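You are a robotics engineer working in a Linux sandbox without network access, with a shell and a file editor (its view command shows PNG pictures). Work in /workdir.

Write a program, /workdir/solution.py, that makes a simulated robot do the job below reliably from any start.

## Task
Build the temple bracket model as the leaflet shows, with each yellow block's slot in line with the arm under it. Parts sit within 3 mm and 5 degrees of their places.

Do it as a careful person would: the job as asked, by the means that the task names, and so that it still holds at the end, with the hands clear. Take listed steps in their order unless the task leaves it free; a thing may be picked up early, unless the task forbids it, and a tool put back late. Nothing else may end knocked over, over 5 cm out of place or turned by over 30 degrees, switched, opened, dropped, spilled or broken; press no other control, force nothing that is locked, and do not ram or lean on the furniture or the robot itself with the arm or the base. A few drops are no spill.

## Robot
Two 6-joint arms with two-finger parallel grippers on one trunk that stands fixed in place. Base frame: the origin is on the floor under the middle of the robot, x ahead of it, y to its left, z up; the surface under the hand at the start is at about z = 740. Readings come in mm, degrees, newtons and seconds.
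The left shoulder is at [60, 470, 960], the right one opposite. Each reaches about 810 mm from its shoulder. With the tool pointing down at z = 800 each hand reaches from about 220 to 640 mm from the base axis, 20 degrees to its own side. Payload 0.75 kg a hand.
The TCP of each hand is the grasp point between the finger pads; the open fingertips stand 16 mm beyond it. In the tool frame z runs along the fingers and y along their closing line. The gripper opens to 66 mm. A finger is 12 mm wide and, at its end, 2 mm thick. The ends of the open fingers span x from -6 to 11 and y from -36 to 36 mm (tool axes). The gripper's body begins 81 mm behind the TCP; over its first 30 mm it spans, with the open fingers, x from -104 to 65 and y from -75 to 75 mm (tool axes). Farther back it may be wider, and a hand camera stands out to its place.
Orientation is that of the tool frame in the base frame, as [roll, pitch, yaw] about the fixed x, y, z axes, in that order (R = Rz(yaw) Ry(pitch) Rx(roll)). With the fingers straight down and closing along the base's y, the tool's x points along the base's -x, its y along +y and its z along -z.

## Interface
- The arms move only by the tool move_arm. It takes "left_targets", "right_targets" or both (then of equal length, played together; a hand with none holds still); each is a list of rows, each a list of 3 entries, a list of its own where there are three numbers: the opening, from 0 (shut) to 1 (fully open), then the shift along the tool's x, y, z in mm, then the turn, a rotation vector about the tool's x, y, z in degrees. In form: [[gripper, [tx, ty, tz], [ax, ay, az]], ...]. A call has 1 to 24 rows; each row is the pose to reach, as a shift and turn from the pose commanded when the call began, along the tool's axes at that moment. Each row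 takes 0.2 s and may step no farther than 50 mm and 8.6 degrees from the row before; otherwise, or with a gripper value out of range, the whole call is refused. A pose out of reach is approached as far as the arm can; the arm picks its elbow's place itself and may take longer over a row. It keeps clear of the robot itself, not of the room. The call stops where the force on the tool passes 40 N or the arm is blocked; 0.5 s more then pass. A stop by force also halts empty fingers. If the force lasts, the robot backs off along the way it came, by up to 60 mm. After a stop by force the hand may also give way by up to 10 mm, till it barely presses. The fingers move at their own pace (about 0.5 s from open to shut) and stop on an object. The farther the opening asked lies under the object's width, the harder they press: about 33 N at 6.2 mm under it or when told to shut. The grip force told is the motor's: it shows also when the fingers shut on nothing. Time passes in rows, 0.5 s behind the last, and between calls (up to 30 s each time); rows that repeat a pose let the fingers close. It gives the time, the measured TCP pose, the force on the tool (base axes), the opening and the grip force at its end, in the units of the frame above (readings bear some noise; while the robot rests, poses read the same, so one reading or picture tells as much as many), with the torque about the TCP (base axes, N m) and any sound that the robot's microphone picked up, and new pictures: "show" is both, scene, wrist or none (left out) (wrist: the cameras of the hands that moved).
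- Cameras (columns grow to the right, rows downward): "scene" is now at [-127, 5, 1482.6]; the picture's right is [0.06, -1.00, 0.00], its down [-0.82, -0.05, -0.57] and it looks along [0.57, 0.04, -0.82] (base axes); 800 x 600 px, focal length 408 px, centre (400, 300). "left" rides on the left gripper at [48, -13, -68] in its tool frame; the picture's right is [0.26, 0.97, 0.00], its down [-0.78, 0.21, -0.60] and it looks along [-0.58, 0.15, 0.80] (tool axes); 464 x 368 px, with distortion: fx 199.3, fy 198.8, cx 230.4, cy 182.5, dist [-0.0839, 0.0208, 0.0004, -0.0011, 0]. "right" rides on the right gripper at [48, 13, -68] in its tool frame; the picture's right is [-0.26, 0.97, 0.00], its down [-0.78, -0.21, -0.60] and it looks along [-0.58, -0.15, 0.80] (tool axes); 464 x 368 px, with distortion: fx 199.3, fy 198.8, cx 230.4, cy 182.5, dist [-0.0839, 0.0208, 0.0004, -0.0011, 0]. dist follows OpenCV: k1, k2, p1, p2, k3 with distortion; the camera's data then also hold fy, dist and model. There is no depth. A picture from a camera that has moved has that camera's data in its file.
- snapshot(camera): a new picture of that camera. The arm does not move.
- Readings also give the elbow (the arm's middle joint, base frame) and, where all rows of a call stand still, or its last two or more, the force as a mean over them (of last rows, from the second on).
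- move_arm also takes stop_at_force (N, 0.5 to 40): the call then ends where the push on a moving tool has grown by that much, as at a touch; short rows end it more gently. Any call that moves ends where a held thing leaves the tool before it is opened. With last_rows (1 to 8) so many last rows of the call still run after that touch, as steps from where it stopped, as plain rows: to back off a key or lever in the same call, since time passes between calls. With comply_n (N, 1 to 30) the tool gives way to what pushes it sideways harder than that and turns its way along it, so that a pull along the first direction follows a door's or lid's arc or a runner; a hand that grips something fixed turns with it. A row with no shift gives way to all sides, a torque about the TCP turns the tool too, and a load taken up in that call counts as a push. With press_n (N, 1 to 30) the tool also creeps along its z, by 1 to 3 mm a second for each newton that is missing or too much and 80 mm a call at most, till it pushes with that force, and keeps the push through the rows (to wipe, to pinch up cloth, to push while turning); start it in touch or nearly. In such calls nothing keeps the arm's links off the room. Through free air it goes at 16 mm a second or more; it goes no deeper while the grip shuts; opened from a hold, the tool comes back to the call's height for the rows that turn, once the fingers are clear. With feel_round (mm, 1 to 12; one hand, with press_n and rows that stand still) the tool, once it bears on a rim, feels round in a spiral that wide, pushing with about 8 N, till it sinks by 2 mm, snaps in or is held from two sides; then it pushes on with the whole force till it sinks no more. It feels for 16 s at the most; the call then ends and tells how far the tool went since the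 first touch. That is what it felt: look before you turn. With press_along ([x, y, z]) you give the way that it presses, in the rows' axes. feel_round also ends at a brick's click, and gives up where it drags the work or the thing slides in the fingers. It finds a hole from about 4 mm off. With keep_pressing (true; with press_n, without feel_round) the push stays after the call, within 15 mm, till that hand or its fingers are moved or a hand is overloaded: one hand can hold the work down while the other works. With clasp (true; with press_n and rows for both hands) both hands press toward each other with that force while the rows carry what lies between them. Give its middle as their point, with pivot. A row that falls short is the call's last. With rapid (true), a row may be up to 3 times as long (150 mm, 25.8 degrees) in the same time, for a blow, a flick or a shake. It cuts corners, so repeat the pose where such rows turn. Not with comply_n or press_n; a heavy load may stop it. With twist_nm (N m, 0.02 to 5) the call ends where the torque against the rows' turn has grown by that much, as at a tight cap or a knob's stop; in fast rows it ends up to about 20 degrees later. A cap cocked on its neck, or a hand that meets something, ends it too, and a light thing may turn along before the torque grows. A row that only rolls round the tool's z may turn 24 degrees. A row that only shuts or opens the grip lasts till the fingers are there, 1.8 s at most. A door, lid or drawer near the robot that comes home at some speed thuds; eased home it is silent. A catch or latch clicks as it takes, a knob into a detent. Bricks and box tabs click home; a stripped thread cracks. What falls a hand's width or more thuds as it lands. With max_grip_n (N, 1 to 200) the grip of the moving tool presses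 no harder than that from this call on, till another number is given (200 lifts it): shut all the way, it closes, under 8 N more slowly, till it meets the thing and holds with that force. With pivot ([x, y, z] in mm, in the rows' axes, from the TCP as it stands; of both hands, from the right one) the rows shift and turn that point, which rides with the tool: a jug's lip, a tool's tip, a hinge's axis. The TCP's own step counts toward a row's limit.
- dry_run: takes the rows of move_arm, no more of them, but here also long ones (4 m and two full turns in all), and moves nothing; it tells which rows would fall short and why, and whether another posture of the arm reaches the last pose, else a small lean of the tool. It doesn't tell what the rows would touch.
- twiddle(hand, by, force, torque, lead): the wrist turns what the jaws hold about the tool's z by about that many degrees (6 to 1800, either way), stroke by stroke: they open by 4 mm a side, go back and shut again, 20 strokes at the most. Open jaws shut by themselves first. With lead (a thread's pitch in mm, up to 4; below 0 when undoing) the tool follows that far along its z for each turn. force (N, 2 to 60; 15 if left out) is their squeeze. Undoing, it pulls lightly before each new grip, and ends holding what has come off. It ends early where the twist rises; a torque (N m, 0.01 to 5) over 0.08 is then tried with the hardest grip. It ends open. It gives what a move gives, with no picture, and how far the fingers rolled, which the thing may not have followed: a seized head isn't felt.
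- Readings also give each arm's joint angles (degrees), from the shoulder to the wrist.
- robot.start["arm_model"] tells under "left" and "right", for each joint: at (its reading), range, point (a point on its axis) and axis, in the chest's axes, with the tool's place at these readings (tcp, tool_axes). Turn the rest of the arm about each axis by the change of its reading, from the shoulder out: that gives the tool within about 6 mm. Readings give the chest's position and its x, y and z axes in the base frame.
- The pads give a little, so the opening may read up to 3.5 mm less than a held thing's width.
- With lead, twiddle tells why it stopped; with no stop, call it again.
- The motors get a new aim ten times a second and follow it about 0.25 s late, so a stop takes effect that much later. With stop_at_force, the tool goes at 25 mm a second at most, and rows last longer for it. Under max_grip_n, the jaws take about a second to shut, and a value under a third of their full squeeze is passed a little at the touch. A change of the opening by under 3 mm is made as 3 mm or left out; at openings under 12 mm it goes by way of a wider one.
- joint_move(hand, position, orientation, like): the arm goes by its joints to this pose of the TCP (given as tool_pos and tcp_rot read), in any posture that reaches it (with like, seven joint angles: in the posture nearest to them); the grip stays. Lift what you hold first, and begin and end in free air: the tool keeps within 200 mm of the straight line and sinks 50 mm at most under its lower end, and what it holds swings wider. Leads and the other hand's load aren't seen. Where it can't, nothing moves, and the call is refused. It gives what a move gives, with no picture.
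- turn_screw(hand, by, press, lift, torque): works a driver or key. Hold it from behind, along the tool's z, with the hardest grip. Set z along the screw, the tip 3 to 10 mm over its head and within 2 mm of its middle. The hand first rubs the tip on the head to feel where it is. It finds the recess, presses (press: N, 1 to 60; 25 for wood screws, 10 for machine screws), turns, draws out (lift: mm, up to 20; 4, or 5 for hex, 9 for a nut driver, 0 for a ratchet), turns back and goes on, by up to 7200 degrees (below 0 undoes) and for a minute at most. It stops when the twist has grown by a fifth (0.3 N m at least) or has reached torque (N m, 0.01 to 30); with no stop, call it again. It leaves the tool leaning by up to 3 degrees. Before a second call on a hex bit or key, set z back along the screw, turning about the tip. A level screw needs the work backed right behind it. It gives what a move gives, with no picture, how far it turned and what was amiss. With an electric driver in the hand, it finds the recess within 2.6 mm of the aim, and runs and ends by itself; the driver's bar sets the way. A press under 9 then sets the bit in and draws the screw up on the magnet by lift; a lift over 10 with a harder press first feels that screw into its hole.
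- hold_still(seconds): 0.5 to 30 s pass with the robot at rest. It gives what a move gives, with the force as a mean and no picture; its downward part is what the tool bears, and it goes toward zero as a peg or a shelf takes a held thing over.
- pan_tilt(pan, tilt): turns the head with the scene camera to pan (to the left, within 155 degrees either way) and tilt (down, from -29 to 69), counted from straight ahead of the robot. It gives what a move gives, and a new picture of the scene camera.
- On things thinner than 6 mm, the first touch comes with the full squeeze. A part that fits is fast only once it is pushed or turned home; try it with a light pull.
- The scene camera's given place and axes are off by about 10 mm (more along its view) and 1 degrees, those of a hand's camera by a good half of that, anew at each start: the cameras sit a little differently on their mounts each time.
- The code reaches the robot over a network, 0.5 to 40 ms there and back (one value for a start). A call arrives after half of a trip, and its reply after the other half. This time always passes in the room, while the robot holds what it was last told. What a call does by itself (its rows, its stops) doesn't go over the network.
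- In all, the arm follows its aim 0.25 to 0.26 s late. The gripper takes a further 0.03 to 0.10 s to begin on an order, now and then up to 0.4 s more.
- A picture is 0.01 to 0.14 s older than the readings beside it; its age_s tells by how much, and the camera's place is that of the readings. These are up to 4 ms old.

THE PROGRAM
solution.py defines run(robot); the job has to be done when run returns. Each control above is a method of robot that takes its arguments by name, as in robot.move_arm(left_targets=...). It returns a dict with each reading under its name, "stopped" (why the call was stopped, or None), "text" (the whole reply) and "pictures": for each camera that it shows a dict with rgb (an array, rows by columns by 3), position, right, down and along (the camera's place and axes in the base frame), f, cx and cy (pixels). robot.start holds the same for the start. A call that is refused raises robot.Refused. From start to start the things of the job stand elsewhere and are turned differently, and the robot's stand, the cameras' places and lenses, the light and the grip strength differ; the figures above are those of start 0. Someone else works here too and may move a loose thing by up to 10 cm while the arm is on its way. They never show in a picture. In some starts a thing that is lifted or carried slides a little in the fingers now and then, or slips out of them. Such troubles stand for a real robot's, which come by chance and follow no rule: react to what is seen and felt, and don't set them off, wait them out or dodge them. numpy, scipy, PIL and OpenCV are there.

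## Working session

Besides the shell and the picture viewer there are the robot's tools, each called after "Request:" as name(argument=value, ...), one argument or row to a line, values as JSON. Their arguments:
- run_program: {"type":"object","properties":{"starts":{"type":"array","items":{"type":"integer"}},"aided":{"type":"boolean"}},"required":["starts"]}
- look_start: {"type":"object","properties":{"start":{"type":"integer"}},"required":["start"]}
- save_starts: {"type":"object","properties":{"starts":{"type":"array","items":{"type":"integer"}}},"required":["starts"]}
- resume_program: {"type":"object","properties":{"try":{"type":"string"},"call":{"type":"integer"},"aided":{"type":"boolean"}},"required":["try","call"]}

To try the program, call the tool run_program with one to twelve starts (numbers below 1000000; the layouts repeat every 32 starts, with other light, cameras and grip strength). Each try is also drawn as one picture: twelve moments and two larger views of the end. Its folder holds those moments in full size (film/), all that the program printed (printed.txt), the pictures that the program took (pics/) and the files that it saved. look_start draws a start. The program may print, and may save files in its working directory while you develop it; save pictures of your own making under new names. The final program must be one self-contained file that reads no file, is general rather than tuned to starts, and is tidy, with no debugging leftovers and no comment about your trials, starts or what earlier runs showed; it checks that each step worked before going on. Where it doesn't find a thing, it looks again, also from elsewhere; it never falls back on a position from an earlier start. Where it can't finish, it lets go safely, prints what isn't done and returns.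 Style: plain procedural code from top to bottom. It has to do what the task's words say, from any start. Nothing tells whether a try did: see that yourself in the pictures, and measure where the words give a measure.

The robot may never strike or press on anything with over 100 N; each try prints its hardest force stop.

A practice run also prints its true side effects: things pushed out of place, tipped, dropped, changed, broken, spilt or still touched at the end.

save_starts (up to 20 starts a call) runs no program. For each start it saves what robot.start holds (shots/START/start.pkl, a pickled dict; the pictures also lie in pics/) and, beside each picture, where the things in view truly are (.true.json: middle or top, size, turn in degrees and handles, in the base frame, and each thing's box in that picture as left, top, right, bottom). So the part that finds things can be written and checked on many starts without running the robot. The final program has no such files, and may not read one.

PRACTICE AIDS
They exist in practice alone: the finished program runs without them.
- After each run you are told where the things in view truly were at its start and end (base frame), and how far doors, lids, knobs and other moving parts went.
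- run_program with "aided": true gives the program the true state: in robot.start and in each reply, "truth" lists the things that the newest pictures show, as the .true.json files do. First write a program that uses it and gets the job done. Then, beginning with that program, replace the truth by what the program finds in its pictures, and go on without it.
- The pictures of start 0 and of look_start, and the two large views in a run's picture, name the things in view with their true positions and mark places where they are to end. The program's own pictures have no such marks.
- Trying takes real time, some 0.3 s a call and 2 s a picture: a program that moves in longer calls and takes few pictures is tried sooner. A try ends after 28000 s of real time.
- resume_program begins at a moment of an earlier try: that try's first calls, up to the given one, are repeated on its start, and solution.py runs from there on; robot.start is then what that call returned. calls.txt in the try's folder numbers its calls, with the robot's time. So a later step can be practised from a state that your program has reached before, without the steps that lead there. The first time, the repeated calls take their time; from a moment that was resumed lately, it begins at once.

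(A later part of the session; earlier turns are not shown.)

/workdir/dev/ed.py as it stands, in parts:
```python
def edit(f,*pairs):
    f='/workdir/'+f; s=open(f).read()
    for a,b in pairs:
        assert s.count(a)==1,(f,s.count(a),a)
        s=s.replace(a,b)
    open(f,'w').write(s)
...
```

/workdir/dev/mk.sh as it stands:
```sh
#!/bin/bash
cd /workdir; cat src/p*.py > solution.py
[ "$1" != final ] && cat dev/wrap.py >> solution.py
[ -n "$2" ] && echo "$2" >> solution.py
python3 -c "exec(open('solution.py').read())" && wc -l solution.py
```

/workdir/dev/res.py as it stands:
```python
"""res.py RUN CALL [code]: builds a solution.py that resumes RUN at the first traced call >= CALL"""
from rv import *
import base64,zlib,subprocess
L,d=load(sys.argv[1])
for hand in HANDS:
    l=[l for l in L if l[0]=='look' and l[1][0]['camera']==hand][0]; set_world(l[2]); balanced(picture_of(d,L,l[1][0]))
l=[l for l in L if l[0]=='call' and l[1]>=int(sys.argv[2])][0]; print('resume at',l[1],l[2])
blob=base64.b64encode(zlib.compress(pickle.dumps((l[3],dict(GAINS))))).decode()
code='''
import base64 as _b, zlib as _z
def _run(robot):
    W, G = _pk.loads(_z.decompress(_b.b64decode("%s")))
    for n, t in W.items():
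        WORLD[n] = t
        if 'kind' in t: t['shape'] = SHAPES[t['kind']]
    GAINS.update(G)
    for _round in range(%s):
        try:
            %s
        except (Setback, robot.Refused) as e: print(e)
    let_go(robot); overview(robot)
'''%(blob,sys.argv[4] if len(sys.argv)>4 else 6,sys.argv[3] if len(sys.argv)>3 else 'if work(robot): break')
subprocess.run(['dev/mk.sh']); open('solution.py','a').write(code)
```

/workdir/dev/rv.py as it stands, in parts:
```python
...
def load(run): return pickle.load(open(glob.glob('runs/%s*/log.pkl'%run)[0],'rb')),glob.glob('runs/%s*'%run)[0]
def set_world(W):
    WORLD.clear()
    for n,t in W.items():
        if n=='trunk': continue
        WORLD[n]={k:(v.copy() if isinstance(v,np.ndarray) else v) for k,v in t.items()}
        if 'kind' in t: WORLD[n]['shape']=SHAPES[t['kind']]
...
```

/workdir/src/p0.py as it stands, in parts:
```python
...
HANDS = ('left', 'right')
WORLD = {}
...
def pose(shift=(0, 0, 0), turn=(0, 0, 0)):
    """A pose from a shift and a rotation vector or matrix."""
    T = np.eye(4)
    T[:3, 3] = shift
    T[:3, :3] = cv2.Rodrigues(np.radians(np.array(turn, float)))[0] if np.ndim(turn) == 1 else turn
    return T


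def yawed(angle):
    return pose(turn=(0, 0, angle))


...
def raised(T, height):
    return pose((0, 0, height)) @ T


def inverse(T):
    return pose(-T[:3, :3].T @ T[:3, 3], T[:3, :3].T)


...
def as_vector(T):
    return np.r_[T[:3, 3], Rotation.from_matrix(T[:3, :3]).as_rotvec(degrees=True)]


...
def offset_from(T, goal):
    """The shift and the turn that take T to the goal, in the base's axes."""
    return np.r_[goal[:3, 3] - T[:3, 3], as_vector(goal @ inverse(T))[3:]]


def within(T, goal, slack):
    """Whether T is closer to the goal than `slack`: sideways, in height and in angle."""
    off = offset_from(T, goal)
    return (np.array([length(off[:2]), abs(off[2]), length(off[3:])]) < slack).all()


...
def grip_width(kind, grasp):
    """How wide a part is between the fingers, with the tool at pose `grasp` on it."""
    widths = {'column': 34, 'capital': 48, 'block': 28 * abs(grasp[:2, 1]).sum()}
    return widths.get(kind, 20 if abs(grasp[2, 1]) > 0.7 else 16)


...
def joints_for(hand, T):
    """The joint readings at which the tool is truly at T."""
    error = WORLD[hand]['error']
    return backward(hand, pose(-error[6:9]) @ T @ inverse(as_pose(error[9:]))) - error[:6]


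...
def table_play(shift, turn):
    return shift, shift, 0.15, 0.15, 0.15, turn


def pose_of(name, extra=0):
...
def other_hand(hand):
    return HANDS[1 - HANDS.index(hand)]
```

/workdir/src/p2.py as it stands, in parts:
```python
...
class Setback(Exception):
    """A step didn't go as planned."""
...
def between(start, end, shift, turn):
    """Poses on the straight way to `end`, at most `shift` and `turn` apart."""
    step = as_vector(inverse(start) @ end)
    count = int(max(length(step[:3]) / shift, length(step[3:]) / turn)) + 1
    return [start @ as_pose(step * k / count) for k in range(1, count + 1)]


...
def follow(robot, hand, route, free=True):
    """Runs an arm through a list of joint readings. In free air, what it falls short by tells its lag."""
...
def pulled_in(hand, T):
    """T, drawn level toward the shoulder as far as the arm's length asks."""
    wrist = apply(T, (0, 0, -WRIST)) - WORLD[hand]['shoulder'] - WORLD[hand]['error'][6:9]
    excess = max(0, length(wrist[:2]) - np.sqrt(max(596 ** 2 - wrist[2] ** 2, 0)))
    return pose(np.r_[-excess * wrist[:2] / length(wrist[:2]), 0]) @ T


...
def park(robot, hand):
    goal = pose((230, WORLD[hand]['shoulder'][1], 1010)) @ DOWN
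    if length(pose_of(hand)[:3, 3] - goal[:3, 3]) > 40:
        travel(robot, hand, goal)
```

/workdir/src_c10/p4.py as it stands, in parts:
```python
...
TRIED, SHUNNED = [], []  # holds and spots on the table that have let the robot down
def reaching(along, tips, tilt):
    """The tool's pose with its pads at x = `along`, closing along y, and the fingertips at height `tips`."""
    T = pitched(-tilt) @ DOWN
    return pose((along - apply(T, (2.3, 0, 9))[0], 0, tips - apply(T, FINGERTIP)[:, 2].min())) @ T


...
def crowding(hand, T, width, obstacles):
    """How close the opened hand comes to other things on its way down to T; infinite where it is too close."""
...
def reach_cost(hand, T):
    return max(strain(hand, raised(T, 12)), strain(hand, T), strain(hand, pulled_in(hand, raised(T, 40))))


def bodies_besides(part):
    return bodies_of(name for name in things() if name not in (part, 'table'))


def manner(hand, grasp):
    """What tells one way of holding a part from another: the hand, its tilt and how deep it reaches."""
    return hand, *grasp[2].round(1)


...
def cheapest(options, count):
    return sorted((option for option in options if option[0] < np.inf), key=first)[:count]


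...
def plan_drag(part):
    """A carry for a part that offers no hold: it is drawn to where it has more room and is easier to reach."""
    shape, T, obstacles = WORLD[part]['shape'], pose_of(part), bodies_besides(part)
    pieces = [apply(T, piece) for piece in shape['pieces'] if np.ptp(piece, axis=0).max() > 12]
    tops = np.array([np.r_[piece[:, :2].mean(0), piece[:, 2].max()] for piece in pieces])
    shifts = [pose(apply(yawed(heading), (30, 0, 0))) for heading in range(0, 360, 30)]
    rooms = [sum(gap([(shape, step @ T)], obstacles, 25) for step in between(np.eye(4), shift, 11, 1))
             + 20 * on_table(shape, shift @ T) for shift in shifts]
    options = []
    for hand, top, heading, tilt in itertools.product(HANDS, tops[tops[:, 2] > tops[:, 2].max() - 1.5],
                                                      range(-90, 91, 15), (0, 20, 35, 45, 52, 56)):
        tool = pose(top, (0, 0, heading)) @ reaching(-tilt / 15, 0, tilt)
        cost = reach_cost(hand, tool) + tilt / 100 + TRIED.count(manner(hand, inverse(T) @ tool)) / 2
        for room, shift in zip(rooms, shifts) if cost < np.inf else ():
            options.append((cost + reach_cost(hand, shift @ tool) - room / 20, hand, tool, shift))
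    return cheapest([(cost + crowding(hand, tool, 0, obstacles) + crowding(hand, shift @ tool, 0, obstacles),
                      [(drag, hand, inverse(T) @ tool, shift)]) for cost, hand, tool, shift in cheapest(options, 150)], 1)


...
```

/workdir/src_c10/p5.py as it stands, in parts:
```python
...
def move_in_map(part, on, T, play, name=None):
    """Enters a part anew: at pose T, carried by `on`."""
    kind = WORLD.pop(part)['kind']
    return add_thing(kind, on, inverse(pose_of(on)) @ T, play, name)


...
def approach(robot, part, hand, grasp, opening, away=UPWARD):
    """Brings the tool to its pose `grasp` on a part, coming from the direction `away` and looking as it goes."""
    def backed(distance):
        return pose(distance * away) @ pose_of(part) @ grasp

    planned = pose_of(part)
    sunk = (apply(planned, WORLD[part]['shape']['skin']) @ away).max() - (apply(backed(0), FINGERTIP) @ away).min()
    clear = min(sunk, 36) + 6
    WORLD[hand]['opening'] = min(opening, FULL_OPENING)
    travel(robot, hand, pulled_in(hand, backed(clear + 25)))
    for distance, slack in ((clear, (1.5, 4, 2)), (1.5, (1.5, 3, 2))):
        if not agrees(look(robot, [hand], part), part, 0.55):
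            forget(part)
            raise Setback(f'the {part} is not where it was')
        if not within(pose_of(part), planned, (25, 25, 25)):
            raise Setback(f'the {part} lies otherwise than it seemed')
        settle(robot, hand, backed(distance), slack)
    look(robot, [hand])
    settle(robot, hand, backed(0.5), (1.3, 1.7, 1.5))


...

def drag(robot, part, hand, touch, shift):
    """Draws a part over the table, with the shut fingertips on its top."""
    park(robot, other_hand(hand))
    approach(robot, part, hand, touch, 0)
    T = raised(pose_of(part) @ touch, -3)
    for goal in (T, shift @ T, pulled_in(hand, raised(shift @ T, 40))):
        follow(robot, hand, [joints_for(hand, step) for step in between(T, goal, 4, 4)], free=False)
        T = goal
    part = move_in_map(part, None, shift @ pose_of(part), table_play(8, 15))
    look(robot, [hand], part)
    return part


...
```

View /workdir/pics/a.png

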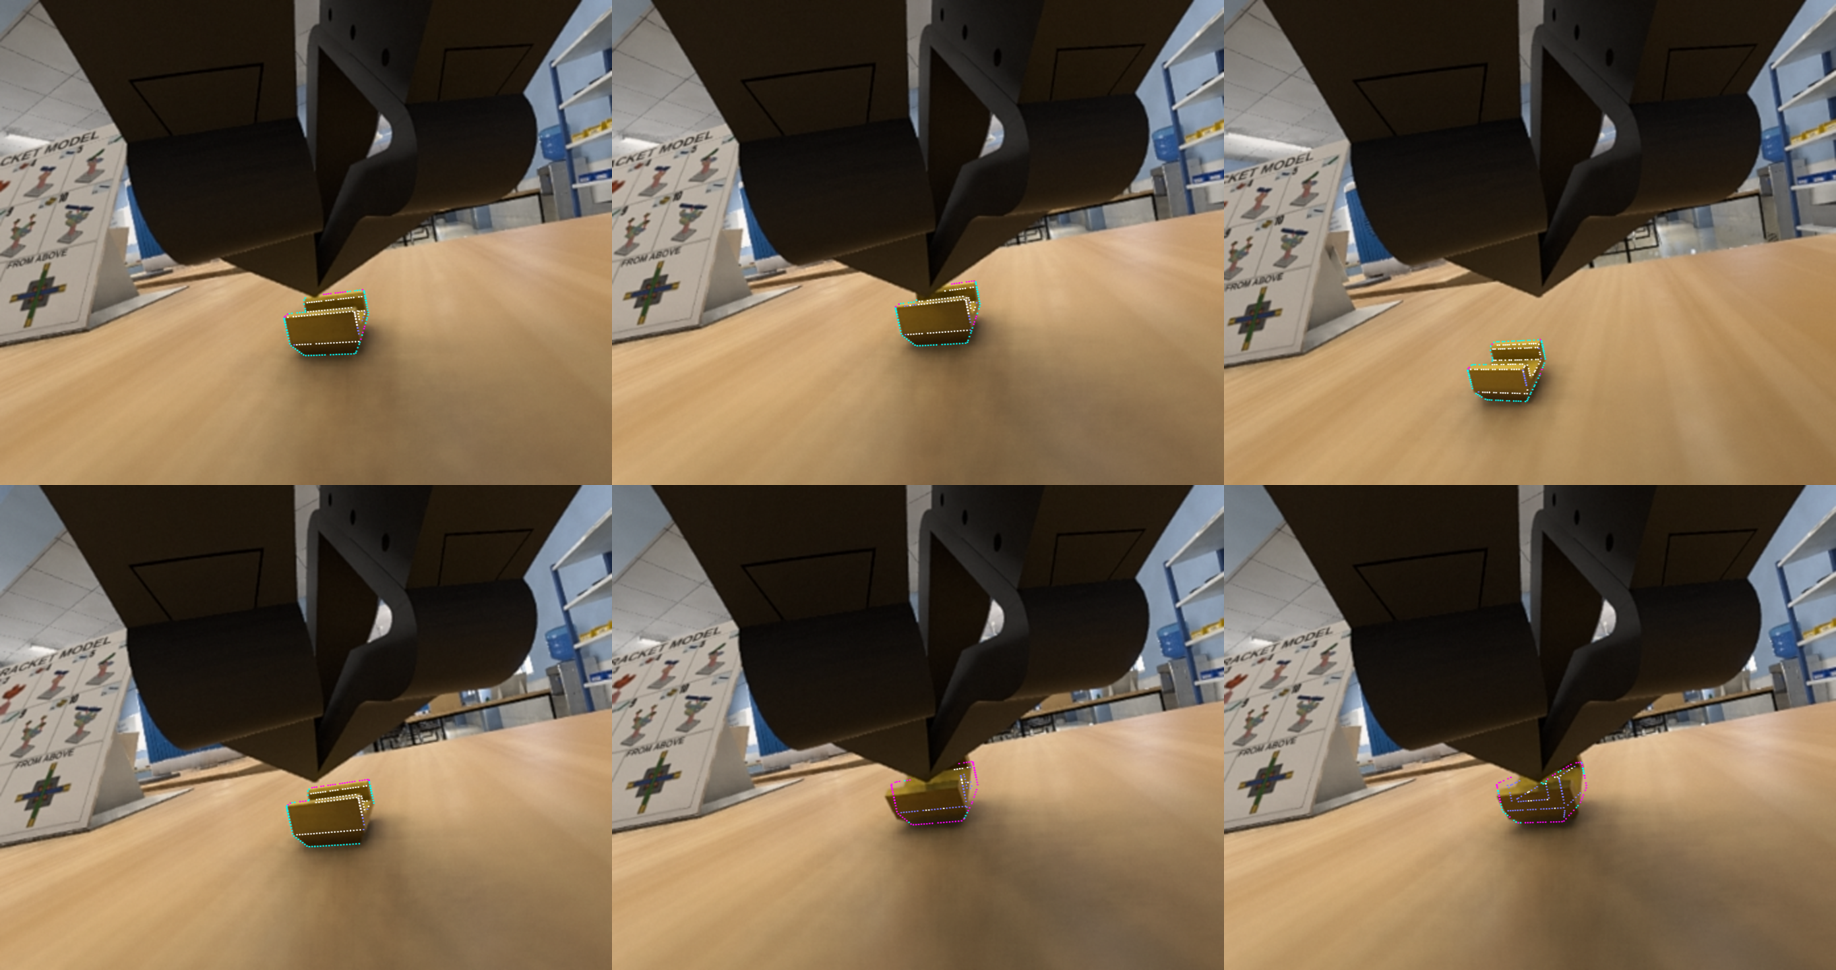

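```bash
cd /workdir && cat src/p1.py
```

```text
# ---------------------------------------------------------------- pictures

COLOURS = ['yellow', 'orange', 'red', 'green', 'blue', 'grey', 'dark', None]
GLARE = 0.15  # what an edge counts for when gloss hides its colour
WOOD = np.array([1, 0.805, 0.535])  # the table's colour in white light
GAINS = {}


def given_camera(picture):
    axes = Rotation.from_matrix(np.c_[picture['right'], picture['down'], picture['along']]).as_matrix()
    return pose(picture['position'], axes)


def camera_of(picture):
    hand = picture['camera']
    return pose_of(hand) @ WORLD[hand]['mount'] if hand in HANDS else given_camera(picture)


def project(picture, points):
    """Pixels of points given in the camera's frame."""
    x, y = (points[..., k] / np.maximum(points[..., 2], 1) for k in (0, 1))
    k1, k2, p1, p2 = picture['dist'][:4]
    r = np.minimum(x * x + y * y, 3)
    scale = 1 + k1 * r + k2 * r * r
    return np.stack([(x * scale + 2 * p1 * x * y + p2 * (r + 2 * x * x)) * picture['f'] + picture['cx'],
                     (y * scale + 2 * p2 * x * y + p1 * (r + 2 * y * y)) * picture['fy'] + picture['cy']], -1)


def in_frame(picture, pixels):
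    return ((pixels > 3) & (pixels < np.array(picture['rgb'].shape[1::-1]) - 4)).all(1)


def rays(picture, pixels):
    matrix = np.array([[picture['f'], 0, picture['cx']], [0, picture['fy'], picture['cy']], [0, 0, 1]], float)
    flat = cv2.undistortPoints(np.array(pixels, float).reshape(-1, 1, 2), matrix, np.array(picture['dist']))[:, 0]
    return np.c_[flat, np.ones(len(flat))]


def on_level(picture, pixels, z):
    """The points at height z that pixels show."""
    camera = camera_of(picture)
    directions = rays(picture, pixels) @ camera[:3, :3].T
    return camera[:3, 3] + directions * (z - camera[2, 3]) / np.minimum(directions[:, 2:], -1e-3)


def sample(image, pixels):
    return cv2.remap(image, pixels[..., 0].astype('f4'), pixels[..., 1].astype('f4'), cv2.INTER_LINEAR,
                     borderMode=cv2.BORDER_REPLICATE)


def prepared(picture, camera):
    """Adds to a picture how well each pixel matches each of the COLOURS, from 0 to 1."""
    def above(value, limit, width=0.08):
        return np.clip((value - limit) / width + 0.5, 0, 1)

    image = (picture['rgb'] * GAINS.get(camera, 1)).astype('f4')
    r, g, b = cv2.split(cv2.GaussianBlur(image, (0, 0), 0.7))
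    bright = np.maximum(np.maximum(r, g), b) + 10
    red, warm, dim = (r - g) / bright, (g - b) / bright, -bright / np.median(bright[:130])
    matches = [above(warm, 0.40) * above(red, -0.05) * above(-red, -0.36),
               above(red, 0.32) * above(warm, 0.12) * above(-warm, -0.46),
               above(red, 0.16) * above(np.minimum(0.4 * red, 0.15) - warm, 0),
               above(-red, 0.09) * above(warm, 0.02),
               above(-warm, 0.13),
               np.maximum(above(-red - warm, -0.24) * above(red, -0.12) * above(warm, -0.13), above(dim, -0.37)),
               above(dim, -0.62, 0.15),
               np.zeros_like(bright)]
    return {'fy': picture['f'], 'dist': np.zeros(5), **picture, 'camera': camera, 'image': image,
            'matches': np.array(matches, 'f4')}


def balanced(picture):
    """Learns a camera's colour cast from a picture that shows much of the table, and takes it out."""
    points = apply(inverse(camera_of(picture)), list(itertools.product(range(280, 680, 8), range(-400, 400, 8), [TABLE])))
    pixels = project(picture, points[points[:, 2] > length(points) / 2])
    colours = sample(picture['rgb'], pixels[None, in_frame(picture, pixels)])[0] + 1.0
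    wood = colours[(colours[:, 0] > np.maximum(1.25 * colours[:, 2], 80)) & (colours[:, 0] < 252)]
    if len(wood) > 50:
        GAINS[picture['camera']] = WOOD * np.median(wood[:, :1] / wood, 0)
    return prepared(picture, picture['camera'])


def snapshot(robot, camera):
    return prepared(robot.snapshot(camera=camera)['pictures'][camera], camera)


def seen_bodies(picture, leading=()):
    """All bodies in the camera's frame, those of the named things first."""
    names = list(leading) + [name for name in things() if name not in leading]
    bodies = bodies_of(names)
    for hand in HANDS:
        if hand != picture['camera']:
            bodies += hand_bodies(hand)
        elif 'fingertips' not in names:
            bodies += hand_bodies(hand)[:2]
    to_camera = inverse(camera_of(picture))
    return [(shape, to_camera @ T) for shape, T in bodies]


def cast(bodies, directions):
    """Depth, body number and face normal of what each ray meets first."""
    depth, who = np.full(len(directions), 1e4), np.full(len(directions), -1)
    normal = np.zeros((len(directions), 3))
    unit = directions / length(directions)[:, None]
    for number, (shape, T) in enumerate(bodies):
        middle = apply(T, shape['middle'])
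        beside = middle @ middle - shape['radius'] ** 2
        near = np.nonzero(unit @ middle > np.sqrt(beside))[0] if beside > 0 else np.arange(len(unit))
        origin, local = inverse(T)[:3, 3], T[:3, :3].T @ directions[near].T + 1e-9
        low, high = (shape['low'] - origin)[:, None] / local, (shape['high'] - origin)[:, None] / local
        inside = np.minimum(low, high).max(0) < np.maximum(low, high).min(0)
        near, local = near[inside], local[:, inside]
        for faces in shape['planes'] if len(near) else ():
            rate = faces[:, :3] @ local
            meets = -(faces[:, :3] @ origin + faces[:, 3])[:, None] / rate
            entries = np.where(rate < 0, meets, -1e9)
            entry = entries.max(0)
            hit = (entry < np.where(rate > 0, meets, 1e9).min(0)) & (entry > 1) & (entry < depth[near])
            depth[near[hit]], who[near[hit]] = entry[hit], number
            normal[near[hit]] = faces[entries[:, hit].argmax(0), :3] @ T[:3, :3].T
    return depth, who, normal


def render(picture, bodies, step):
    """For every `step`th pixel, the number of the body that it shows, or -1."""
    rows, columns = picture['image'].shape[:2]
    grid = np.stack(np.meshgrid(np.arange(0, columns, step), np.arange(0, rows, step)), -1)
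    return cast(bodies, rays(picture, grid))[1].reshape(grid.shape[:2])


def silhouette(picture, shape, T):
    """A mask of the shape at pose T in the camera's frame."""
    mask = np.zeros(picture['image'].shape[:2], 'u1')
    for piece in shape['pieces']:
        outline = cv2.convexHull(project(picture, apply(T, piece)).clip(-4000, 4000).astype('f4'))
        cv2.fillConvexPoly(mask, (outline * 16).astype('i4'), 1, shift=4)
    return mask


def visible_edges(picture, bodies, count):
    """Points on the edges of the first `count` bodies that the picture should show, with the colours beside them.

    An edge that runs close to another one is trusted less.
    """
    samples = []
    for number, (shape, T) in enumerate(bodies[:count]):
        facing = (shape['normals'] * (inverse(T)[:3, 3] - shape['points'])[:, None]).sum(2) > 0
        sharp = shape['normals'].prod(1).sum(1) < 0.9
        points, along = apply(T, shape['points']), shape['along'] @ T[:3, :3].T
        depth = np.maximum(points[:, 2:], 1)
        tangent = (along - points / depth * along[:, 2:])[:, :2]
        keep = (((facing[:, 0] != facing[:, 1]) | (sharp & facing[:, 0]))
                & (shape['rank'] * depth[:, 0] < 100 * length(tangent)) & (depth[:, 0] > 20)
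                & in_frame(picture, project(picture, points)))
        samples.append(np.c_[points, along, tangent, np.full(len(points), number)][keep])
    points, along, tangent, owner = np.split(np.vstack(samples), (3, 6, 8), 1)
    owner = owner[:, 0].astype(int)
    across = np.c_[-tangent[:, 1], tangent[:, 0], 0 * owner] / length(tangent)[:, None] / picture['f']
    beside = np.vstack([points / points[:, 2:] + pixels * across for pixels in (-0.03, 0.03, -2.2, 2.2)])
    depth, who, normal = (a.reshape((4, len(points)) + a.shape[1:]) for a in cast(bodies, beside))
    behind = depth[:2] - points[:, 2]
    real = ((behind.min(0) > -0.4) & ((abs(behind) < 0.6) & (who[:2] == owner)).any(0)
            & ((who[0] != who[1]) | ((normal[0] * normal[1]).sum(1) < 0.9) | (behind.max(0) > 2)))
    colour = np.array([COLOURS.index(shape['colour']) for shape, _ in bodies] + [len(COLOURS) - 1])[who]
    outline = (colour[0] != colour[1]) & (colour[2:] == colour[:2]).all(0)
    plain = ((who[2:] == who[:2]) & (((normal[2:] * normal[:2]).sum(2) > 0.9) | (who[:2] < 0))).all(0)
    keep = real & (outline | plain)
    return points[keep], along[keep], owner[keep], colour[:2, keep], outline[keep], np.where(plain, 1, 0.2)[keep]


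def find_edges(picture, pixels, across, colour, outline, reach):
    """How far across each expected edge the picture has one, how clear that is, and how well its colours fit.

    The brighter side of an edge spills over it, the farther the more the picture is blurred.
    """
    steps = np.arange(-reach - 3, reach + 3.01, 0.5)
    line = pixels[:, None] + steps[None, :, None] * across[:, None]
    sideways = across[:, None, ::-1] * (1, -1)
    profile = sum(sample(picture['image'], line + k * sideways) for k in (-1.3, 0, 1.3)) / 3
    slope = length(profile[:, 7:-5] - profile[:, 5:-7] + profile[:, 8:-4] - profile[:, 4:-8]) / 2
    steps = steps[6:-6]
    match = np.zeros((2,) + line.shape[:2], 'f4')
    for side in (0, 1):
        for number in np.unique(colour[side]):
            match[side, colour[side] == number] = sample(picture['matches'][number], line[colour[side] == number])
    before, after = match[:, :, 2:-10], match[:, :, 10:-2]
    unknown = (colour == len(COLOURS) - 1)[:, :, None]
    border = (np.where(unknown[0], 1, before[0] * (1 - 0.8 * after[0]))
              * np.where(unknown[1], 1, after[1] * (1 - 0.8 * before[1])))
    fitting = np.where(outline[:, None], border, before[0] * after[1])
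    peak = np.pad((slope[:, 1:-1] >= slope[:, 2:]) & (slope[:, 1:-1] > slope[:, :-2]), ((0, 0), (1, 1)))
    score = peak * (GLARE + fitting) * slope / (slope + 25) * np.exp(-0.7 * (steps / reach) ** 2)
    each, best = np.arange(len(pixels)), score.argmax(1).clip(1, len(steps) - 2)
    a, b, c = (slope[each, best + k] for k in (-1, 0, 1))
    one, other = (profile[each, best + k] for k in (2, 10))
    blur = np.average((length(other - one) / (b + 1e-3)).clip(1, 2.6) - 1, weights=b * b + 1e-6)
    offset = (steps[best] + np.clip(0.25 * (a - c) / np.minimum(a - 2 * b + c, -1e-6), -0.3, 0.3)
              + 1.3 * blur * (other - one).sum(1) / ((other + one).sum(1) + 40))
    return offset, (score.max(1) > 0) * b * b / (b * b + 14 ** 2), fitting[each, best]


def coarse_shift(picture, names, step=3):
    """By how many pixels the named things have to slide to cover their colours best."""
    bodies = seen_bodies(picture, names)
    who = render(picture, bodies[:len(names)], step)
    fingers = [body for body in bodies if body[0] is SHAPES['finger +'] or body[0] is SHAPES['finger -']]
    hidden = render(picture, fingers, step) >= 0
    margin = (36 if WORLD[picture['camera']]['known'] else 75) // step
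    total = -0.1 * (who >= 0).sum() * (np.mgrid[-margin:margin + 1, -margin:margin + 1] ** 2).sum(0) / margin ** 2
    for colour in {shape['colour'] for shape, _ in bodies[:len(names)]}:
        mask = np.isin(who, [k for k in range(len(names)) if bodies[k][0]['colour'] == colour]).astype('f4')
        match = np.where(hidden, 0.4, picture['matches'][COLOURS.index(colour)][::step, ::step]).astype('f4')
        total += cv2.matchTemplate(np.pad(match, margin, constant_values=0.4),
                                   1.6 * mask - 0.6 * cv2.dilate(mask, np.ones((5, 5))), cv2.TM_CCORR)
    return step * (np.array(np.unravel_index(total.argmax(), total.shape))[::-1] - margin)


def likeliest_slip(picture, name):
    """The pose at which a part's edges meet most of the picture's, when it slides along the pads or the level."""
    shape, T = WORLD[name]['shape'], pose_of(name)
    points, along, *_, trust = visible_edges(picture, seen_bodies(picture, [name]), 1)
    if not len(points):
        return T
    to_right, to_bottom = np.gradient(cv2.GaussianBlur(picture['image'], (0, 0), 0.8), axis=(1, 0))
    coloured = GLARE + cv2.dilate(picture['matches'][COLOURS.index(shape['colour'])], np.ones((7, 7)))
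    slopes = [length(to_bottom * np.cos(a) - to_right * np.sin(a)) for a in np.arange(8) * np.pi / 8]
    edges = np.pad([cv2.GaussianBlur(coloured * s / (s + 5), (0, 0), 1.3) for s in slopes], ((0, 0), (1, 1), (1, 1)))
    tangent = project(picture, points + 0.05 * along) - project(picture, points)
    direction = np.round(np.arctan2(tangent[:, 1], tangent[:, 0]) * 8 / np.pi).astype(int) % 8
    carrier = WORLD[name]['on']
    plane = pose_of(carrier) @ pose(turn=(90, 0, 0)) if carrier in HANDS else pose(T[:3, 3])
    to_camera = inverse(camera_of(picture)) @ plane
    points = apply(inverse(to_camera), points)
    shifts = np.array([(x, y, 0) for x, y in itertools.product(np.arange(-9, 9.1, 0.75), repeat=2)])
    options = []
    for turn in np.arange(-8, 9) * (1.5 if carrier in HANDS or shape['radius'] < 50 else 0.6):
        slipped = apply(to_camera, apply(yawed(turn), points) + shifts[:, None])
        u, v = (project(picture, slipped.astype('f4')) + 1.5).astype(int).clip(0, np.array(edges.shape[:0:-1]) - 1).T
        score = trust @ edges[direction[:, None], v, u] * (1 - length(shifts) / 400 - abs(turn) / 400)
        options.append((score.max(), pose(shifts[score.argmax()], (0, 0, turn))))
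    return plane @ max(options, key=first)[1] @ inverse(plane) @ T


# ---------------------------------------------------------------- fitting the map to pictures

def edge_terms(picture, names, reach, slid):
    """For each named thing: how its edges' pixels follow its motion, how far they are off, and their weights."""
    points, along, owner, colour, outline, trust = visible_edges(picture, seen_bodies(picture, names), len(names))
    if not len(points):
        return []
    pixels = project(picture, points)
    tangent = project(picture, points + 0.05 * along) - pixels
    across = tangent[:, ::-1] * (-1, 1) / length(tangent)[:, None]
    if slid:
        offset = np.isin(owner, [names.index(name) for name in slid]) * (across @ coarse_shift(picture, slid))
        clear = fitting = np.isin(owner, [names.index(name) for name in slid]) * 1.0
    else:
        offset, clear, fitting = find_edges(picture, pixels, across, colour, outline, reach)
    camera = camera_of(picture)
    rate = np.stack([((project(picture, points + 0.02 * axis) - pixels) * across).sum(1) / 0.02
                     for axis in np.eye(3)], 1) @ camera[:3, :3].T
    rate = np.c_[rate, np.radians(np.cross(apply(camera, points), rate))]
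    weight = clear * np.maximum(fitting, GLARE) * (trust if reach <= 3 else outline)
    counts = outline * trust * np.array([np.ones(len(clear)), np.maximum(clear * fitting > 0.08, 0.7 * (clear > 0.35))])
    return [(name, picture['camera'], rate[mine], offset[mine], weight[mine], counts[:, mine])
            for name, mine in zip(names, owner == np.arange(len(names))[:, None]) if mine.any()]


def adjust(pictures, names, reaches, slid=(), still=False):
    """Shifts the named things, what carries them and the hands till their edges lie on those in the pictures.

    With `slid`, the first round slides those things onto their colours; with `still`, only the named things
    move. It returns for each thing how many outline points were expected, which share of them was found and
    the weight of all edges that agree, and for each hand the doubt that is left.
    """
    nodes = names if still else list(dict.fromkeys(
        n for name in [picture['camera'] for picture in pictures] + names for n in lineage(name)))
    sizes = [len(WORLD[name]['offset']) for name in nodes]
    span = {name: slice(end - size, end) for name, size, end in zip(nodes, sizes, np.cumsum(sizes))}
    motion = {name: np.zeros((6, sum(sizes))) for name in nodes + list(HANDS)}
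    for name, size in zip(nodes, sizes):
        back = inverse(pose_of(name))
        own = np.array([as_vector(pose_of(name, 0.01 * unit) @ back) / 0.01 for unit in np.eye(size)]).T
        for rider in nodes:
            if name in lineage(rider):
                motion[rider][:, span[name]] = own
    prior = block_diag(*[np.linalg.inv(WORLD[name]['doubt']) for name in nodes])
    for reach in reaches:
        terms = [term for picture in pictures for term in edge_terms(picture, names, reach, slid)]
        offsets = np.concatenate([WORLD[name]['offset'] for name in nodes])
        step = np.zeros(len(offsets))
        for narrowing in (3, 4.5, 6, 7.5):
            scale = max(0.4, reach / narrowing)
            stiffness, pull = prior.copy(), -prior @ offsets
            for name, camera, rate, offset, weight, _ in terms:
                A = motion[name] - motion[camera]
                miss = 0 if slid else offset - rate @ (A @ step)
                weighted = rate.T * (0.2 * weight / scale ** 2 / (1 + (miss / scale) ** 2) ** 1.5)
                stiffness += A.T @ (weighted @ rate) @ A
                pull += A.T @ (weighted @ offset)
            step = np.linalg.solve(stiffness, pull)
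        for name in nodes:
            WORLD[name]['offset'] = WORLD[name]['offset'] + step[span[name]]
        slid = ()
    tally = {name: np.zeros(3) for name in names}
    for name, camera, rate, offset, weight, (expected, found) in terms:
        close = abs(offset - rate @ ((motion[name] - motion[camera]) @ step)) < 0.9
        tally[name] += expected.sum(), found[close].sum(), weight[close].sum()
    doubt = np.linalg.inv(stiffness)
    return ({name: dict(expected=n, share=found / max(n, 1), support=total) for name, (n, found, total) in tally.items()},
            {name: doubt[span[name], span[name]] for name in nodes if name in HANDS})


def offsets_now():
    return {name: thing['offset'].copy() for name, thing in WORLD.items()}


def restore(offsets):
    for name in offsets.keys() & WORLD.keys():
        WORLD[name]['offset'] = offsets[name].copy()


def in_view(pictures):
    """The coloured things whose middle is near enough to one of the cameras and in front of it."""
    cameras = [inverse(camera_of(picture)) for picture in pictures]
    names = []
    for name in things():
        shape = WORLD[name]['shape']
        middles = [apply(camera @ pose_of(name), shape['middle']) for camera in cameras]
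        if shape['colour'] and any(length(m) < 450 and m[2] + shape['radius'] > 0.55 * length(m) for m in middles):
            names.append(name)
    return names


def agrees(report, name, share=0.6):
    return name in report and report[name]['expected'] >= 12 and report[name]['share'] >= share


def track(picture, name):
    """Fits one part alone, from where it is thought to be and from where it may have slipped to. On the table, a
    block may also have its slot the other way, and a part that doesn't fit at all may lean on something."""
    def fitted(home, offset, doubt, reaches=(3, 3, 2)):
        thing.update(home=home, offset=offset, doubt=doubt)
        report = adjust([picture], [name], reaches, still=True)[0][name]
        return report['support'] * (report['share'] > 0.45), report['share'], home, thing['offset'], doubt

    thing = WORLD[name]
    home, offset, doubt = thing['home'], thing['offset'], thing['doubt']
    slipped = as_vector(inverse(pose_of(thing['on']) @ home) @ likeliest_slip(picture, name))
    starts = [(1.02, home, offset), (1, home, slipped)]
    if thing['kind'] == 'block' and thing['on'] is None and is_upright(home):
        starts.append((0.85, pose_of(name) @ yawed(90), np.zeros(6)))
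    fits = [(1, (0, 0, home, offset, doubt))] + [(bonus, fitted(T, shift, doubt)) for bonus, T, shift in starts]
    best = max(fits, key=lambda entry: entry[0] * entry[1][0])[1]
    if thing['on'] is None and best[1] < 0.6:
        leaning = max((fitted(home, shift, np.diag(LEANING_PLAY ** 2), (14, 9, 6, 4, 3, 2)) for shift in (offset, slipped)),
                      key=first)
        best = leaning if leaning[1] > 0.78 else best
    thing['home'], thing['offset'], thing['doubt'] = best[2:]
    if thing['on'] is None or thing['on'] in HANDS:
        accept_offset(name)


def accept_offset(name):
    """A loose or held part is from now on expected where it was fitted; flat on the table, if it is nearly so."""
    thing = WORLD[name]
    thing.update(home=thing['home'] @ as_pose(thing['offset']), offset=np.zeros(6))
    if thing['on'] is None and within(thing['home'], levelled(thing['kind'], thing['home']), (1, 3, 4)):
        thing['home'] = levelled(thing['kind'], thing['home'])


def explain(pictures, suspect=None):
    """Fits all that is in view. Where things don't agree with the pictures, it searches wider."""
    names = in_view(pictures)
    if not names:
        return {}
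    carried = [name for name in names if WORLD[name]['on'] == pictures[0]['camera']]
    loose = [name for name in names if name in loose_parts()]
    for name in carried:
        track(pictures[0], name)
    kept = offsets_now()
    report, doubts = adjust(pictures, names, (9, 5, 3, 2))
    for group in ([name for name in names if name not in carried], [suspect] * (suspect in names)):
        if sum((report[name]['share'] - 0.7) * report[name]['expected'] for name in group) < 0:
            narrow = offsets_now()
            restore({name: kept[name] for name in group})
            second = adjust(pictures, names, (6, 12, 8, 5, 3, 2), group)
            if sum(r['support'] for r in second[0].values()) > 3 + sum(r['support'] for r in report.values()):
                report, doubts = second
            else:
                restore(narrow)
    strays = [name for name in names if name == suspect
              or name in loose and report[name]['expected'] > 40 and report[name]['share'] < 0.7]
    for name in strays:
        track(pictures[0], name)
    if strays:
        report, doubts = adjust(pictures, names, (3, 2))
    if not any(agrees(report, name) for name in names if name not in carried):
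        restore({name: offset for name, offset in kept.items() if name not in carried})
        doubts = {}
    for hand, doubt in doubts.items():
        state = WORLD[hand]
        state.update(error=state['error'] + state['offset'], offset=np.zeros(15),
                     doubt=doubt + np.diag(np.r_[np.zeros(9), 0.1 * TOOL_PLAY ** 2]))
    for name in carried + loose:
        WORLD[name]['offset'] = WORLD[name]['offset'] * (report[name]['share'] > 0.5)
        accept_offset(name)
    return report


def look(robot, hands, suspect=None):
    return explain([snapshot(robot, hand) for hand in hands], suspect)
```

```bash
cd /workdir && cat > e_tmp.py <<'E'
from dev.ed import *
edit('src/p5.py',("""    def backed(distance):
        return pose""","""    def backed(distance):
        if not within(pose_of(part), planned, (25, 25, 25)):
            raise Setback(f'the {part} lies otherwise than it seemed')
        return pose"""),
("""            raise Setback(f'the {part} is not where it was')
        if not within(pose_of(part), planned, (25, 25, 25)):
            raise Setback(f'the {part} lies otherwise than it seemed')
""","""            raise Setback(f'the {part} is not where it was')
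"""))
E
python3 e_tmp.py; dev/mk.sh
cat > dev/n5.py <<'E'
from rv import *
L,d=load('033_start131'); l=[l for l in L if l[0]=='plan'][0]; set_world(l[2]); part=l[3][0]; T=pose_of(part); print(as_vector(T)); ob=bodies_besides(part)
print(WORLD['right']['error'])
for tips in (4.5,7,9,11):
  for slant,along in list(itertools.product((0,10,20),(0,-5,-10,-13)))+[(32,0),(32,-3),(40,-3),(45,-5)]:
    r=[]
    for heading,side,tilt in itertools.product((0,90,180,270),(1,-1),(45,49,52,54,56,58,60)):
        G=yawed(heading+side*slant)@reaching(along,tips,tilt); c=reach_cost('right',T@G)
        if c<np.inf:
            k=crowding('right',T@G,grip_width('block',G),ob)
            if k<np.inf: r.append('%d/%d/%d:%.1f+%.1f'%(heading,side,tilt,c,k))
    if r: print(tips,slant,along,r)
E
python3 dev/n5.py
```

```text
2014 solution.py
[ 688.52 -112.12  740.     -0.      0.     91.64]
[  1.27   0.7   -0.99  -3.85  -3.62  -0.38 -20.62 -25.04   0.39   0.    -0.     0.    -0.    -0.    -0.  ]
11 20 -13 ['270/1/56:1.5+0.8']
```

```bash
cd /workdir && cat > e_tmp.py <<'E'
from dev.ed import *
edit('src/p4.py',("""    for hand, top, heading, tilt in itertools.product(HANDS, tops[tops[:, 2] > tops[:, 2].max() - 1.5],
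                                                      range(-90, 91, 15), (0, 20, 35, 45, 52, 56)):
        tool = pose(top, (0, 0, heading)) @ reaching(-tilt / 15, 0, tilt)
""","""    for hand, top, heading, tilt in itertools.product(HANDS, tops[tops[:, 2] > tops[:, 2].max() - 1.5],
                                                      range(-90, 91, 15), (0, 20, 35, 45, 52, 56, 59)):
        tool = pose(top, (0, 0, heading)) @ reaching(tilt / 20, 0, tilt)
"""))
E
python3 e_tmp.py; dev/mk.sh; cat > dev/n6.py <<'E'
from rv import *
L,d=load('033_start131'); l=[l for l in L if l[0]=='plan'][0]; set_world(l[2]); part=l[3][0]
for c,m in plan_drag(part):
    _,h,G,s=m[0]; print(c,h,as_vector(pose_of(part)@G)[:3],(pose_of(part)@G)[:3,2],s[:3,3],joints_for(h,pose_of(part)@G),joints_for(h,s@pose_of(part)@G))
E
python3 dev/n6.py; python3 dev/res.py 030_start131 941
```

```text
2014 solution.py
0.8371265651541946 right [ 674.18 -114.14  773.  ] [ 0.72  0.41 -0.56] [ 15.   -25.98   0.  ] [29.98 80.05 34.84 -2.45 13.08  7.29] [26.99 80.09 34.75 12.58 13.19 -9.2 ]
2014 solution.py
resume at 941 make_room
```

```bash
cd /workdir && cat > e_tmp.py <<'E'
from dev.ed import *
edit('src/p4.py',("""(0, 20, 35, 45, 52, 56, 59)):
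        tool = pose(top, (0, 0, heading)) @ reaching(tilt / 20, 0, tilt)
        cost = reach_cost(hand, tool) + tilt / 100 + TRIED.count(manner(hand, inverse(T) @ tool)) / 2
        for room, shift in zip(rooms, shifts) if cost < np.inf else ():
            options.append((cost + reach_cost(hand, shift @ tool) - room / 20, hand, tool, shift))
    return cheapest([(cost + crowding(hand, tool, 0, obstacles) + crowding(hand, shift @ tool, 0, obstacles),
                      [(drag, hand, inverse(T) @ tool, shift)]) for cost, hand, tool, shift in cheapest(options, 150)], 1)
""","""(0, 20, 35, 45, 52, 56, 59)):
        start, end = (pose(top, (0, 0, heading)) @ reaching(tilt / 20, 0, lean) for lean in (tilt, min(tilt, 47)))
        cost = reach_cost(hand, start) + tilt / 100 + TRIED.count(manner(hand, inverse(T) @ start)) / 2
        for room, shift in zip(rooms, shifts) if cost < np.inf else ():
            options.append((cost + reach_cost(hand, shift @ end) - room / 20, hand, start, shift @ end))
    return cheapest([(cost + crowding(hand, start, 0, obstacles) + crowding(hand, end, 0, obstacles),
                      [(drag, hand, inverse(T) @ start, inverse(T) @ end)])
                     for cost, hand, start, end in cheapest(options, 150)], 1)
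"""))
edit('src/p5.py',("""def drag(robot, part, hand, touch, shift):
    \"\"\"Draws a part over the table, with the shut fingertips on its top.\"\"\"
    park(robot, other_hand(hand))
    approach(robot, part, hand, touch, 0)
    T = raised(pose_of(part) @ touch, -3)
    for goal in (T, shift @ T, pulled_in(hand, raised(shift @ T, 40))):
        follow(robot, hand, [joints_for(hand, step) for step in between(T, goal, 4, 4)], free=False)
        T = goal
    part = move_in_map(part, None, shift @ pose_of(part), table_play(8, 15))
""","""def drag(robot, part, hand, start, end):
    \"\"\"Draws a part over the table with the shut fingertips on its top, between two poses of the tool on it.\"\"\"
    park(robot, other_hand(hand))
    approach(robot, part, hand, start, 0)
    start, end = (raised(pose_of(part) @ T, -3) for T in (start, end))
    for T, goal in ((start, start), (start, end), (end, pulled_in(hand, raised(end, 40)))):
        follow(robot, hand, [joints_for(hand, step) for step in between(T, goal, 4, 4)], free=False)
    part = move_in_map(part, None, pose(offset_from(start, end)[:3] * (1, 1, 0)) @ pose_of(part), table_play(8, 15))
"""))
E
python3 e_tmp.py; dev/mk.sh; sed -i 's/s\[:3,3\],joints_for(h,pose_of(part)@G),joints_for(h,s@pose_of(part)@G)/(pose_of(part)@s)[:3,3],joints_for(h,pose_of(part)@G),joints_for(h,pose_of(part)@s)/' dev/n6.py; python3 dev/n6.py; python3 dev/res.py 030_start131 941
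```

```text
2014 solution.py
-1.8126462836865305 right [ 674.18 -114.14  773.  ] [ 0.72  0.41 -0.56] [ 649.2  -128.56  774.25] [29.98 80.05 34.84 -2.45 13.08  7.29] [30.   74.06 41.96  0.73 20.91  4.22]
2014 solution.py
resume at 941 make_room
```

Request:
resume_program(
  try="030_start131",
  call=941,
  aided=true,
)

```text
start 131: the program ran to its end; ended at 1781 s after 155 calls; force stops 0; side effects: none; picture: runs/034_start131/film.png
truly, at the start (base frame, mm): red column middle [370.0, -95.0, 789.0], turned -90.0 degrees; capital block middle [371.0, -190.0, 754.0], turned -78.0 degrees; short blue arm middle [431.0, 167.0, 753.0], turned -89.0 degrees; short green arm middle [340.0, 313.0, 753.0], turned -99.0 degrees; bearing block middle [385.0, -35.0, 749.0], turned -85.0 degrees; bearing block middle [434.0, -120.0, 749.0], turned -77.0 degrees; bearing block middle [457.0, -231.0, 749.0], turned -101.0 degrees; bearing block middle [409.0, -262.0, 749.0], turned -77.0 degrees; middle blue arm middle [399.0, 346.0, 753.0], turned -97.0 degrees; middle green arm middle [447.0, 358.0, 753.0], turned -87.0 degrees; bearing block middle [628.0, -60.0, 749.0], turned -91.0 degrees; bearing block middle [484.0, -147.0, 749.0], turned -94.0 degrees; bearing block middle [636.0, -149.0, 749.0], turned -115.0 degrees; bearing block middle [570.0, -327.0, 749.0], turned -97.0 degrees; long blue arm middle [493.0, 294.0, 753.0], turned -93.0 degrees; long green arm middle [559.0, 317.0, 753.0], turned -98.0 degrees
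truly, at the end (base frame, mm): red column middle [520.0, 80.0, 795.0], turned 1.0 degrees; capital block middle [520.0, 80.0, 842.0], turned -90.0 degrees; short blue arm middle [520.0, 80.0, 858.0], turned -90.0 degrees; short green arm middle [520.0, 80.0, 858.0], turned -179.0 degrees; bearing block middle [521.0, 40.0, 874.0], turned -90.0 degrees; bearing block middle [521.0, 120.0, 874.0], turned -90.0 degrees; bearing block middle [449.0, 79.0, 904.0], turned -179.0 degrees; bearing block middle [624.0, 81.0, 934.0], turned -180.0 degrees; middle blue arm middle [521.0, 80.0, 888.0], turned -90.0 degrees; middle green arm middle [521.0, 80.0, 888.0], turned 1.0 degrees; bearing block middle [417.0, 79.0, 934.0], turned -179.0 degrees; bearing block middle [593.0, 81.0, 904.0], turned -179.0 degrees; bearing block middle [521.0, 8.0, 904.0], turned -90.0 degrees; bearing block middle [520.0, 184.0, 934.0], turned 90.0 degrees; long blue arm middle [520.0, 80.0, 918.0], turned -90.0 degrees; long green arm middle [520.0, 80.0, 918.0], turned 1.0 degrees
the block 1 is not where it was
the block 1 lies otherwise than it seemed
the block 1 is not where it was
the right hand has no free way
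placed 20 calls 155 cpu 119
```

```bash
cd /workdir && grep -v "nudge\|glide\|misfit" runs/034_start131/trace.txt | cut -c1-200 | head -90; python3 dev/rv.py 034_start131 11 14 18 20
```

```text
[0 0] free_hands 
[0 0] travel ('left', '[ 230.  470. 1010.]', '[  6.7 -24.1 119.4   2.8  84.6   8.5]')
[2 1461] travel ('right', '[ 230. -470. 1010.]', '[  6.5 -20.7 118.3   3.6  86.4   8.2]')
[4 1468] find_parts 
[5 1469] check_model 
[5 1469]   discover scene []
[5 1469] make_room 
[5 1469] build_step =========== the near block on the long green
[5 1469]  plan block 3 [ 688.5 -112.1   91.6] up [-0.  0.  1.] right tcp [-1.6 14.4 33. ] z [ 0.4 -0.7 -0.6] [] 1.1s
[5 1469] drag 
[5 1469] travel ('right', '[ 674.2 -114.1  804. ]', '[30.  76.  36.9 -1.4 15.1  6.2]')
[8 1477]   look ('r', '[-0.1  0.7 -0.1 -0.1 -0.2  0. ]') 0.3s k3:95/0.92
[13 1481]   look ('r', '[ 0.6  0.9  0.1 -0.1  0.1  0.2]') 0.4s k3:74/0.86
[15 1482]   look ('r', '[-0.1 -0.2 -0.1  0.  -0.   0.1]') 0.0s 
[19 1488]   look ('r', '[0. 0. 0. 0. 0. 0.]') 0.5s k1:77/0.27
[19 1488]  plan block 1 [ 668.6 -116.2   96.9] up [-0.  0.  1.] right tcp [-5.  13.8 21. ] z [ 0.2 -0.7 -0.7] [('set_down', '[342.5 167.  740. ]')] 9.8s
[19 1488] pick 
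[19 1488] travel ('right', '[ 655.5 -122.8  805.5]', '[30.8 73.7 35.1 -4.6 30.5 11.4]')
[21 1499]   look ('r', '[0. 0. 0. 0. 0. 0.]') 0.5s k1:82/0.35
[21 1499] SETBACK in pick the block 1 is not where it was
[21 1499] SETBACK in build_step the block 1 is not where it was
[21 1499] free_hands 
[21 1499] travel ('right', '[ 230. -470. 1010.]', '[  6.1 -20.8 118.3   3.7  86.5   7.7]')
[23 1506] find_parts 
[24 1508] check_model 
[24 1508]   discover scene []
[24 1508] travel ('right', '[ 618.4 -194.7  843.9]', '[ 17.9  59.8  55.2  51.6  42.1 -72. ]')
[27 1514]   look ('r', '[ 2.6 -3.  -2.7  0.2  0.7 -0.6]') 0.4s base:69/0.52
[27 1514]   discover right [('k1', '[ 681.5 -115.6  -80.8]')]
[27 1514] make_room 
[27 1514] build_step =========== the near block on the long green
[27 1514]  plan block 1 [ 681.5 -115.6  -80.8] up [-0.   0.9  0.5] right tcp [ 2.4 26.8 25.8] z [-0.6 -0.2 -0.8] [] 0.6s
[27 1514] drag 
[27 1514] travel ('right', '[ 671.4 -118.   816.1]', '[ 25.8  75.4  36.   52.6  24.  -56.1]')
[29 1519]   look ('r', '[ 1.4 -0.3  0.4  0.1  0.  -0.1]') 0.4s k1:92/0.98
[31 1521]   look ('r', '[ 0.4 -0.2  0.1  0.1  0.   0. ]') 0.3s k1:119/0.99
[32 1521]   look ('r', '[ 0.1 -0.   0.1  0.   0.   0. ]') 0.1s 
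[38 1529]   look ('r', '[-2.7  1.9 -1.  -0.1 -0.2 -0.2]') 0.7s k1:110/0.38
[38 1529]  plan block 1 [ 648.4 -120.2  -78.7] up [0.  0.9 0.5] right tcp [ 1.7 28.4 26. ] z [-0.5 -0.4 -0.8] [] 1.4s
[38 1529] drag 
[38 1529] travel ('right', '[ 639.  -122.2  817.6]', '[ 27.5  69.9  40.8  29.3  31.7 -33.5]')
[40 1532]   look ('r', '[ 0.2  0.1  0.2 -0.1  0.1 -0.1]') 0.7s far/lG:12/0.72 k1:102/0.99
[40 1532] SETBACK in drag the block 1 lies otherwise than it seemed
[40 1532] SETBACK in build_step the block 1 lies otherwise than it seemed
[40 1532] free_hands 
[41 1534] travel ('right', '[ 230. -470. 1010.]', '[  6.4 -20.7 118.3   4.2  86.3   8.3]')
[43 1540] find_parts 
[44 1541] check_model 
[44 1541]   discover scene []
[44 1541] make_room 
[44 1541] build_step =========== the near block on the long green
[44 1541]  plan block 1 [ 647.3 -120.5  -72.2] up [-0.  1. -0.] right tcp [ 1.9 30.5  7.1] z [-0.5 -0.7 -0.5] [] 1.6s
[44 1541] drag 
[44 1541] travel ('right', '[ 640.1 -121.9  815.5]', '[ 27.5  70.4  40.1  29.3  31.9 -33.4]')
[47 1550]   look ('r', '[-0.5  0.4 -0.2 -0.1  0.  -0.2]') 0.4s k1:101/0.98
[49 1552]   look ('r', '[ 0.5 -0.7  0.2  0.  -0.   0.1]') 0.5s k1:79/1.00
[51 1553]   look ('r', '[ 0.3  0.2  0.1 -0.1  0.1  0. ]') 0.1s 
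[55 1559]   look ('r', '[-0.7 -0.4  0.   0.2 -0.2  0.1]') 0.9s k1:98/0.00
[55 1559]  plan block 1 [ 663.  -145.9  -71.9] up [-0.  1. -0.] right tcp [ 1.9 30.5 16.5] z [-0.5 -0.7 -0.5] [] 1.7s
[55 1559] drag 
[55 1559] travel ('right', '[ 646.4 -146.7  815.5]', '[ 24.9  68.8  43.3  33.6  31.7 -39.5]')
[57 1562]   look ('r', '[ 0.1  0.5  0.1 -0.1  0.  -0. ]') 0.9s base:10/0.70 k1:107/0.00
[57 1562] SETBACK in drag the block 1 is not where it was
[57 1562] SETBACK in build_step the block 1 is not where it was
[57 1562] free_hands 
[58 1565] travel ('right', '[ 230. -470. 1010.]', '[  6.3 -20.7 118.2   4.3  86.5   8.1]')
[60 1571] find_parts 
[61 1572] check_model 
[61 1572]   discover scene []
[61 1572] travel ('right', '[ 591.8 -176.2  864.6]', '[ 23.6  59.1  46.2  25.8  55.5 -44.5]')
[64 1579]   look ('r', '[ 1.2  0.2 -0.5 -0.2  0.3  0.1]') 0.2s far/lG:25/0.68
[64 1579]   discover right [('k1', '[ 638.  -123.2  -71.7]')]
[64 1579] make_room 
[64 1579] build_step =========== the near block on the long green
[64 1579]  plan block 1 [ 638.  -123.2  -71.7] up [-0.  1.  0.] right tcp [ 2.2 30.5 16. ] z [-0.6 -0.7 -0.3] [] 1.9s
[64 1579] drag 
[64 1579] travel ('right', '[ 621.9 -124.5  815.5]', '[ 24.8  70.   41.   45.4  40.5 -59.9]')
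[66 1584]   look ('r', '[ 1.5 -1.   0.1  0.1 -0.   0.1]') 0.6s base:68/0.30 left/sB:8/0.70 k1:113/0.97
[69 1587]   look ('r', '[-1.1  1.4  0.7  0.2 -0.   0.2]') 0.5s lG:30/0.70 k1:91/0.96
[71 1588]   look ('r', '[0.3 0.2 0.3 0.1 0.1 0. ]') 0.2s 
[75 1594]   look ('r', '[ 0.9 -1.8 -1.1  0.  -0.  -0.1]') 0.6s base:67/0.39 k1:101/0.97
[75 1594]  plan block 1 [ 639.3 -146.2  -70.4] up [-0.  1.  0.] right tcp [ 0.  12.5 14.7] z [ 0.  -0.7 -0.7] [('put_away', '')] 0.4s
[75 1594] pick 
[75 1594] travel ('right', '[ 624.5 -145.8  815.5]', '[ 37.5  69.5  41.7 -40.1  44.1  67.9]')
[78 1605]   look ('r', '[ 0.5  1.   0.1 -0.3 -0.3  0.2]') 0.4s k1:65/0.95
[81 1607]   look ('r', '[ 0.8 -0.2  0.5 -0.1  0.3  0.2]') 0.4s k1:114/1.00
[83 1609]   look ('r', '[ 0.1  0.   0.1 -0.  -0.1  0. ]') 0.1s 
[87 1612]   look ('r', '[0. 0. 0. 0. 0. 0.]') 0.4s k1:99/0.93
[87 1612] put_away 
[87 1612] set_down 
```

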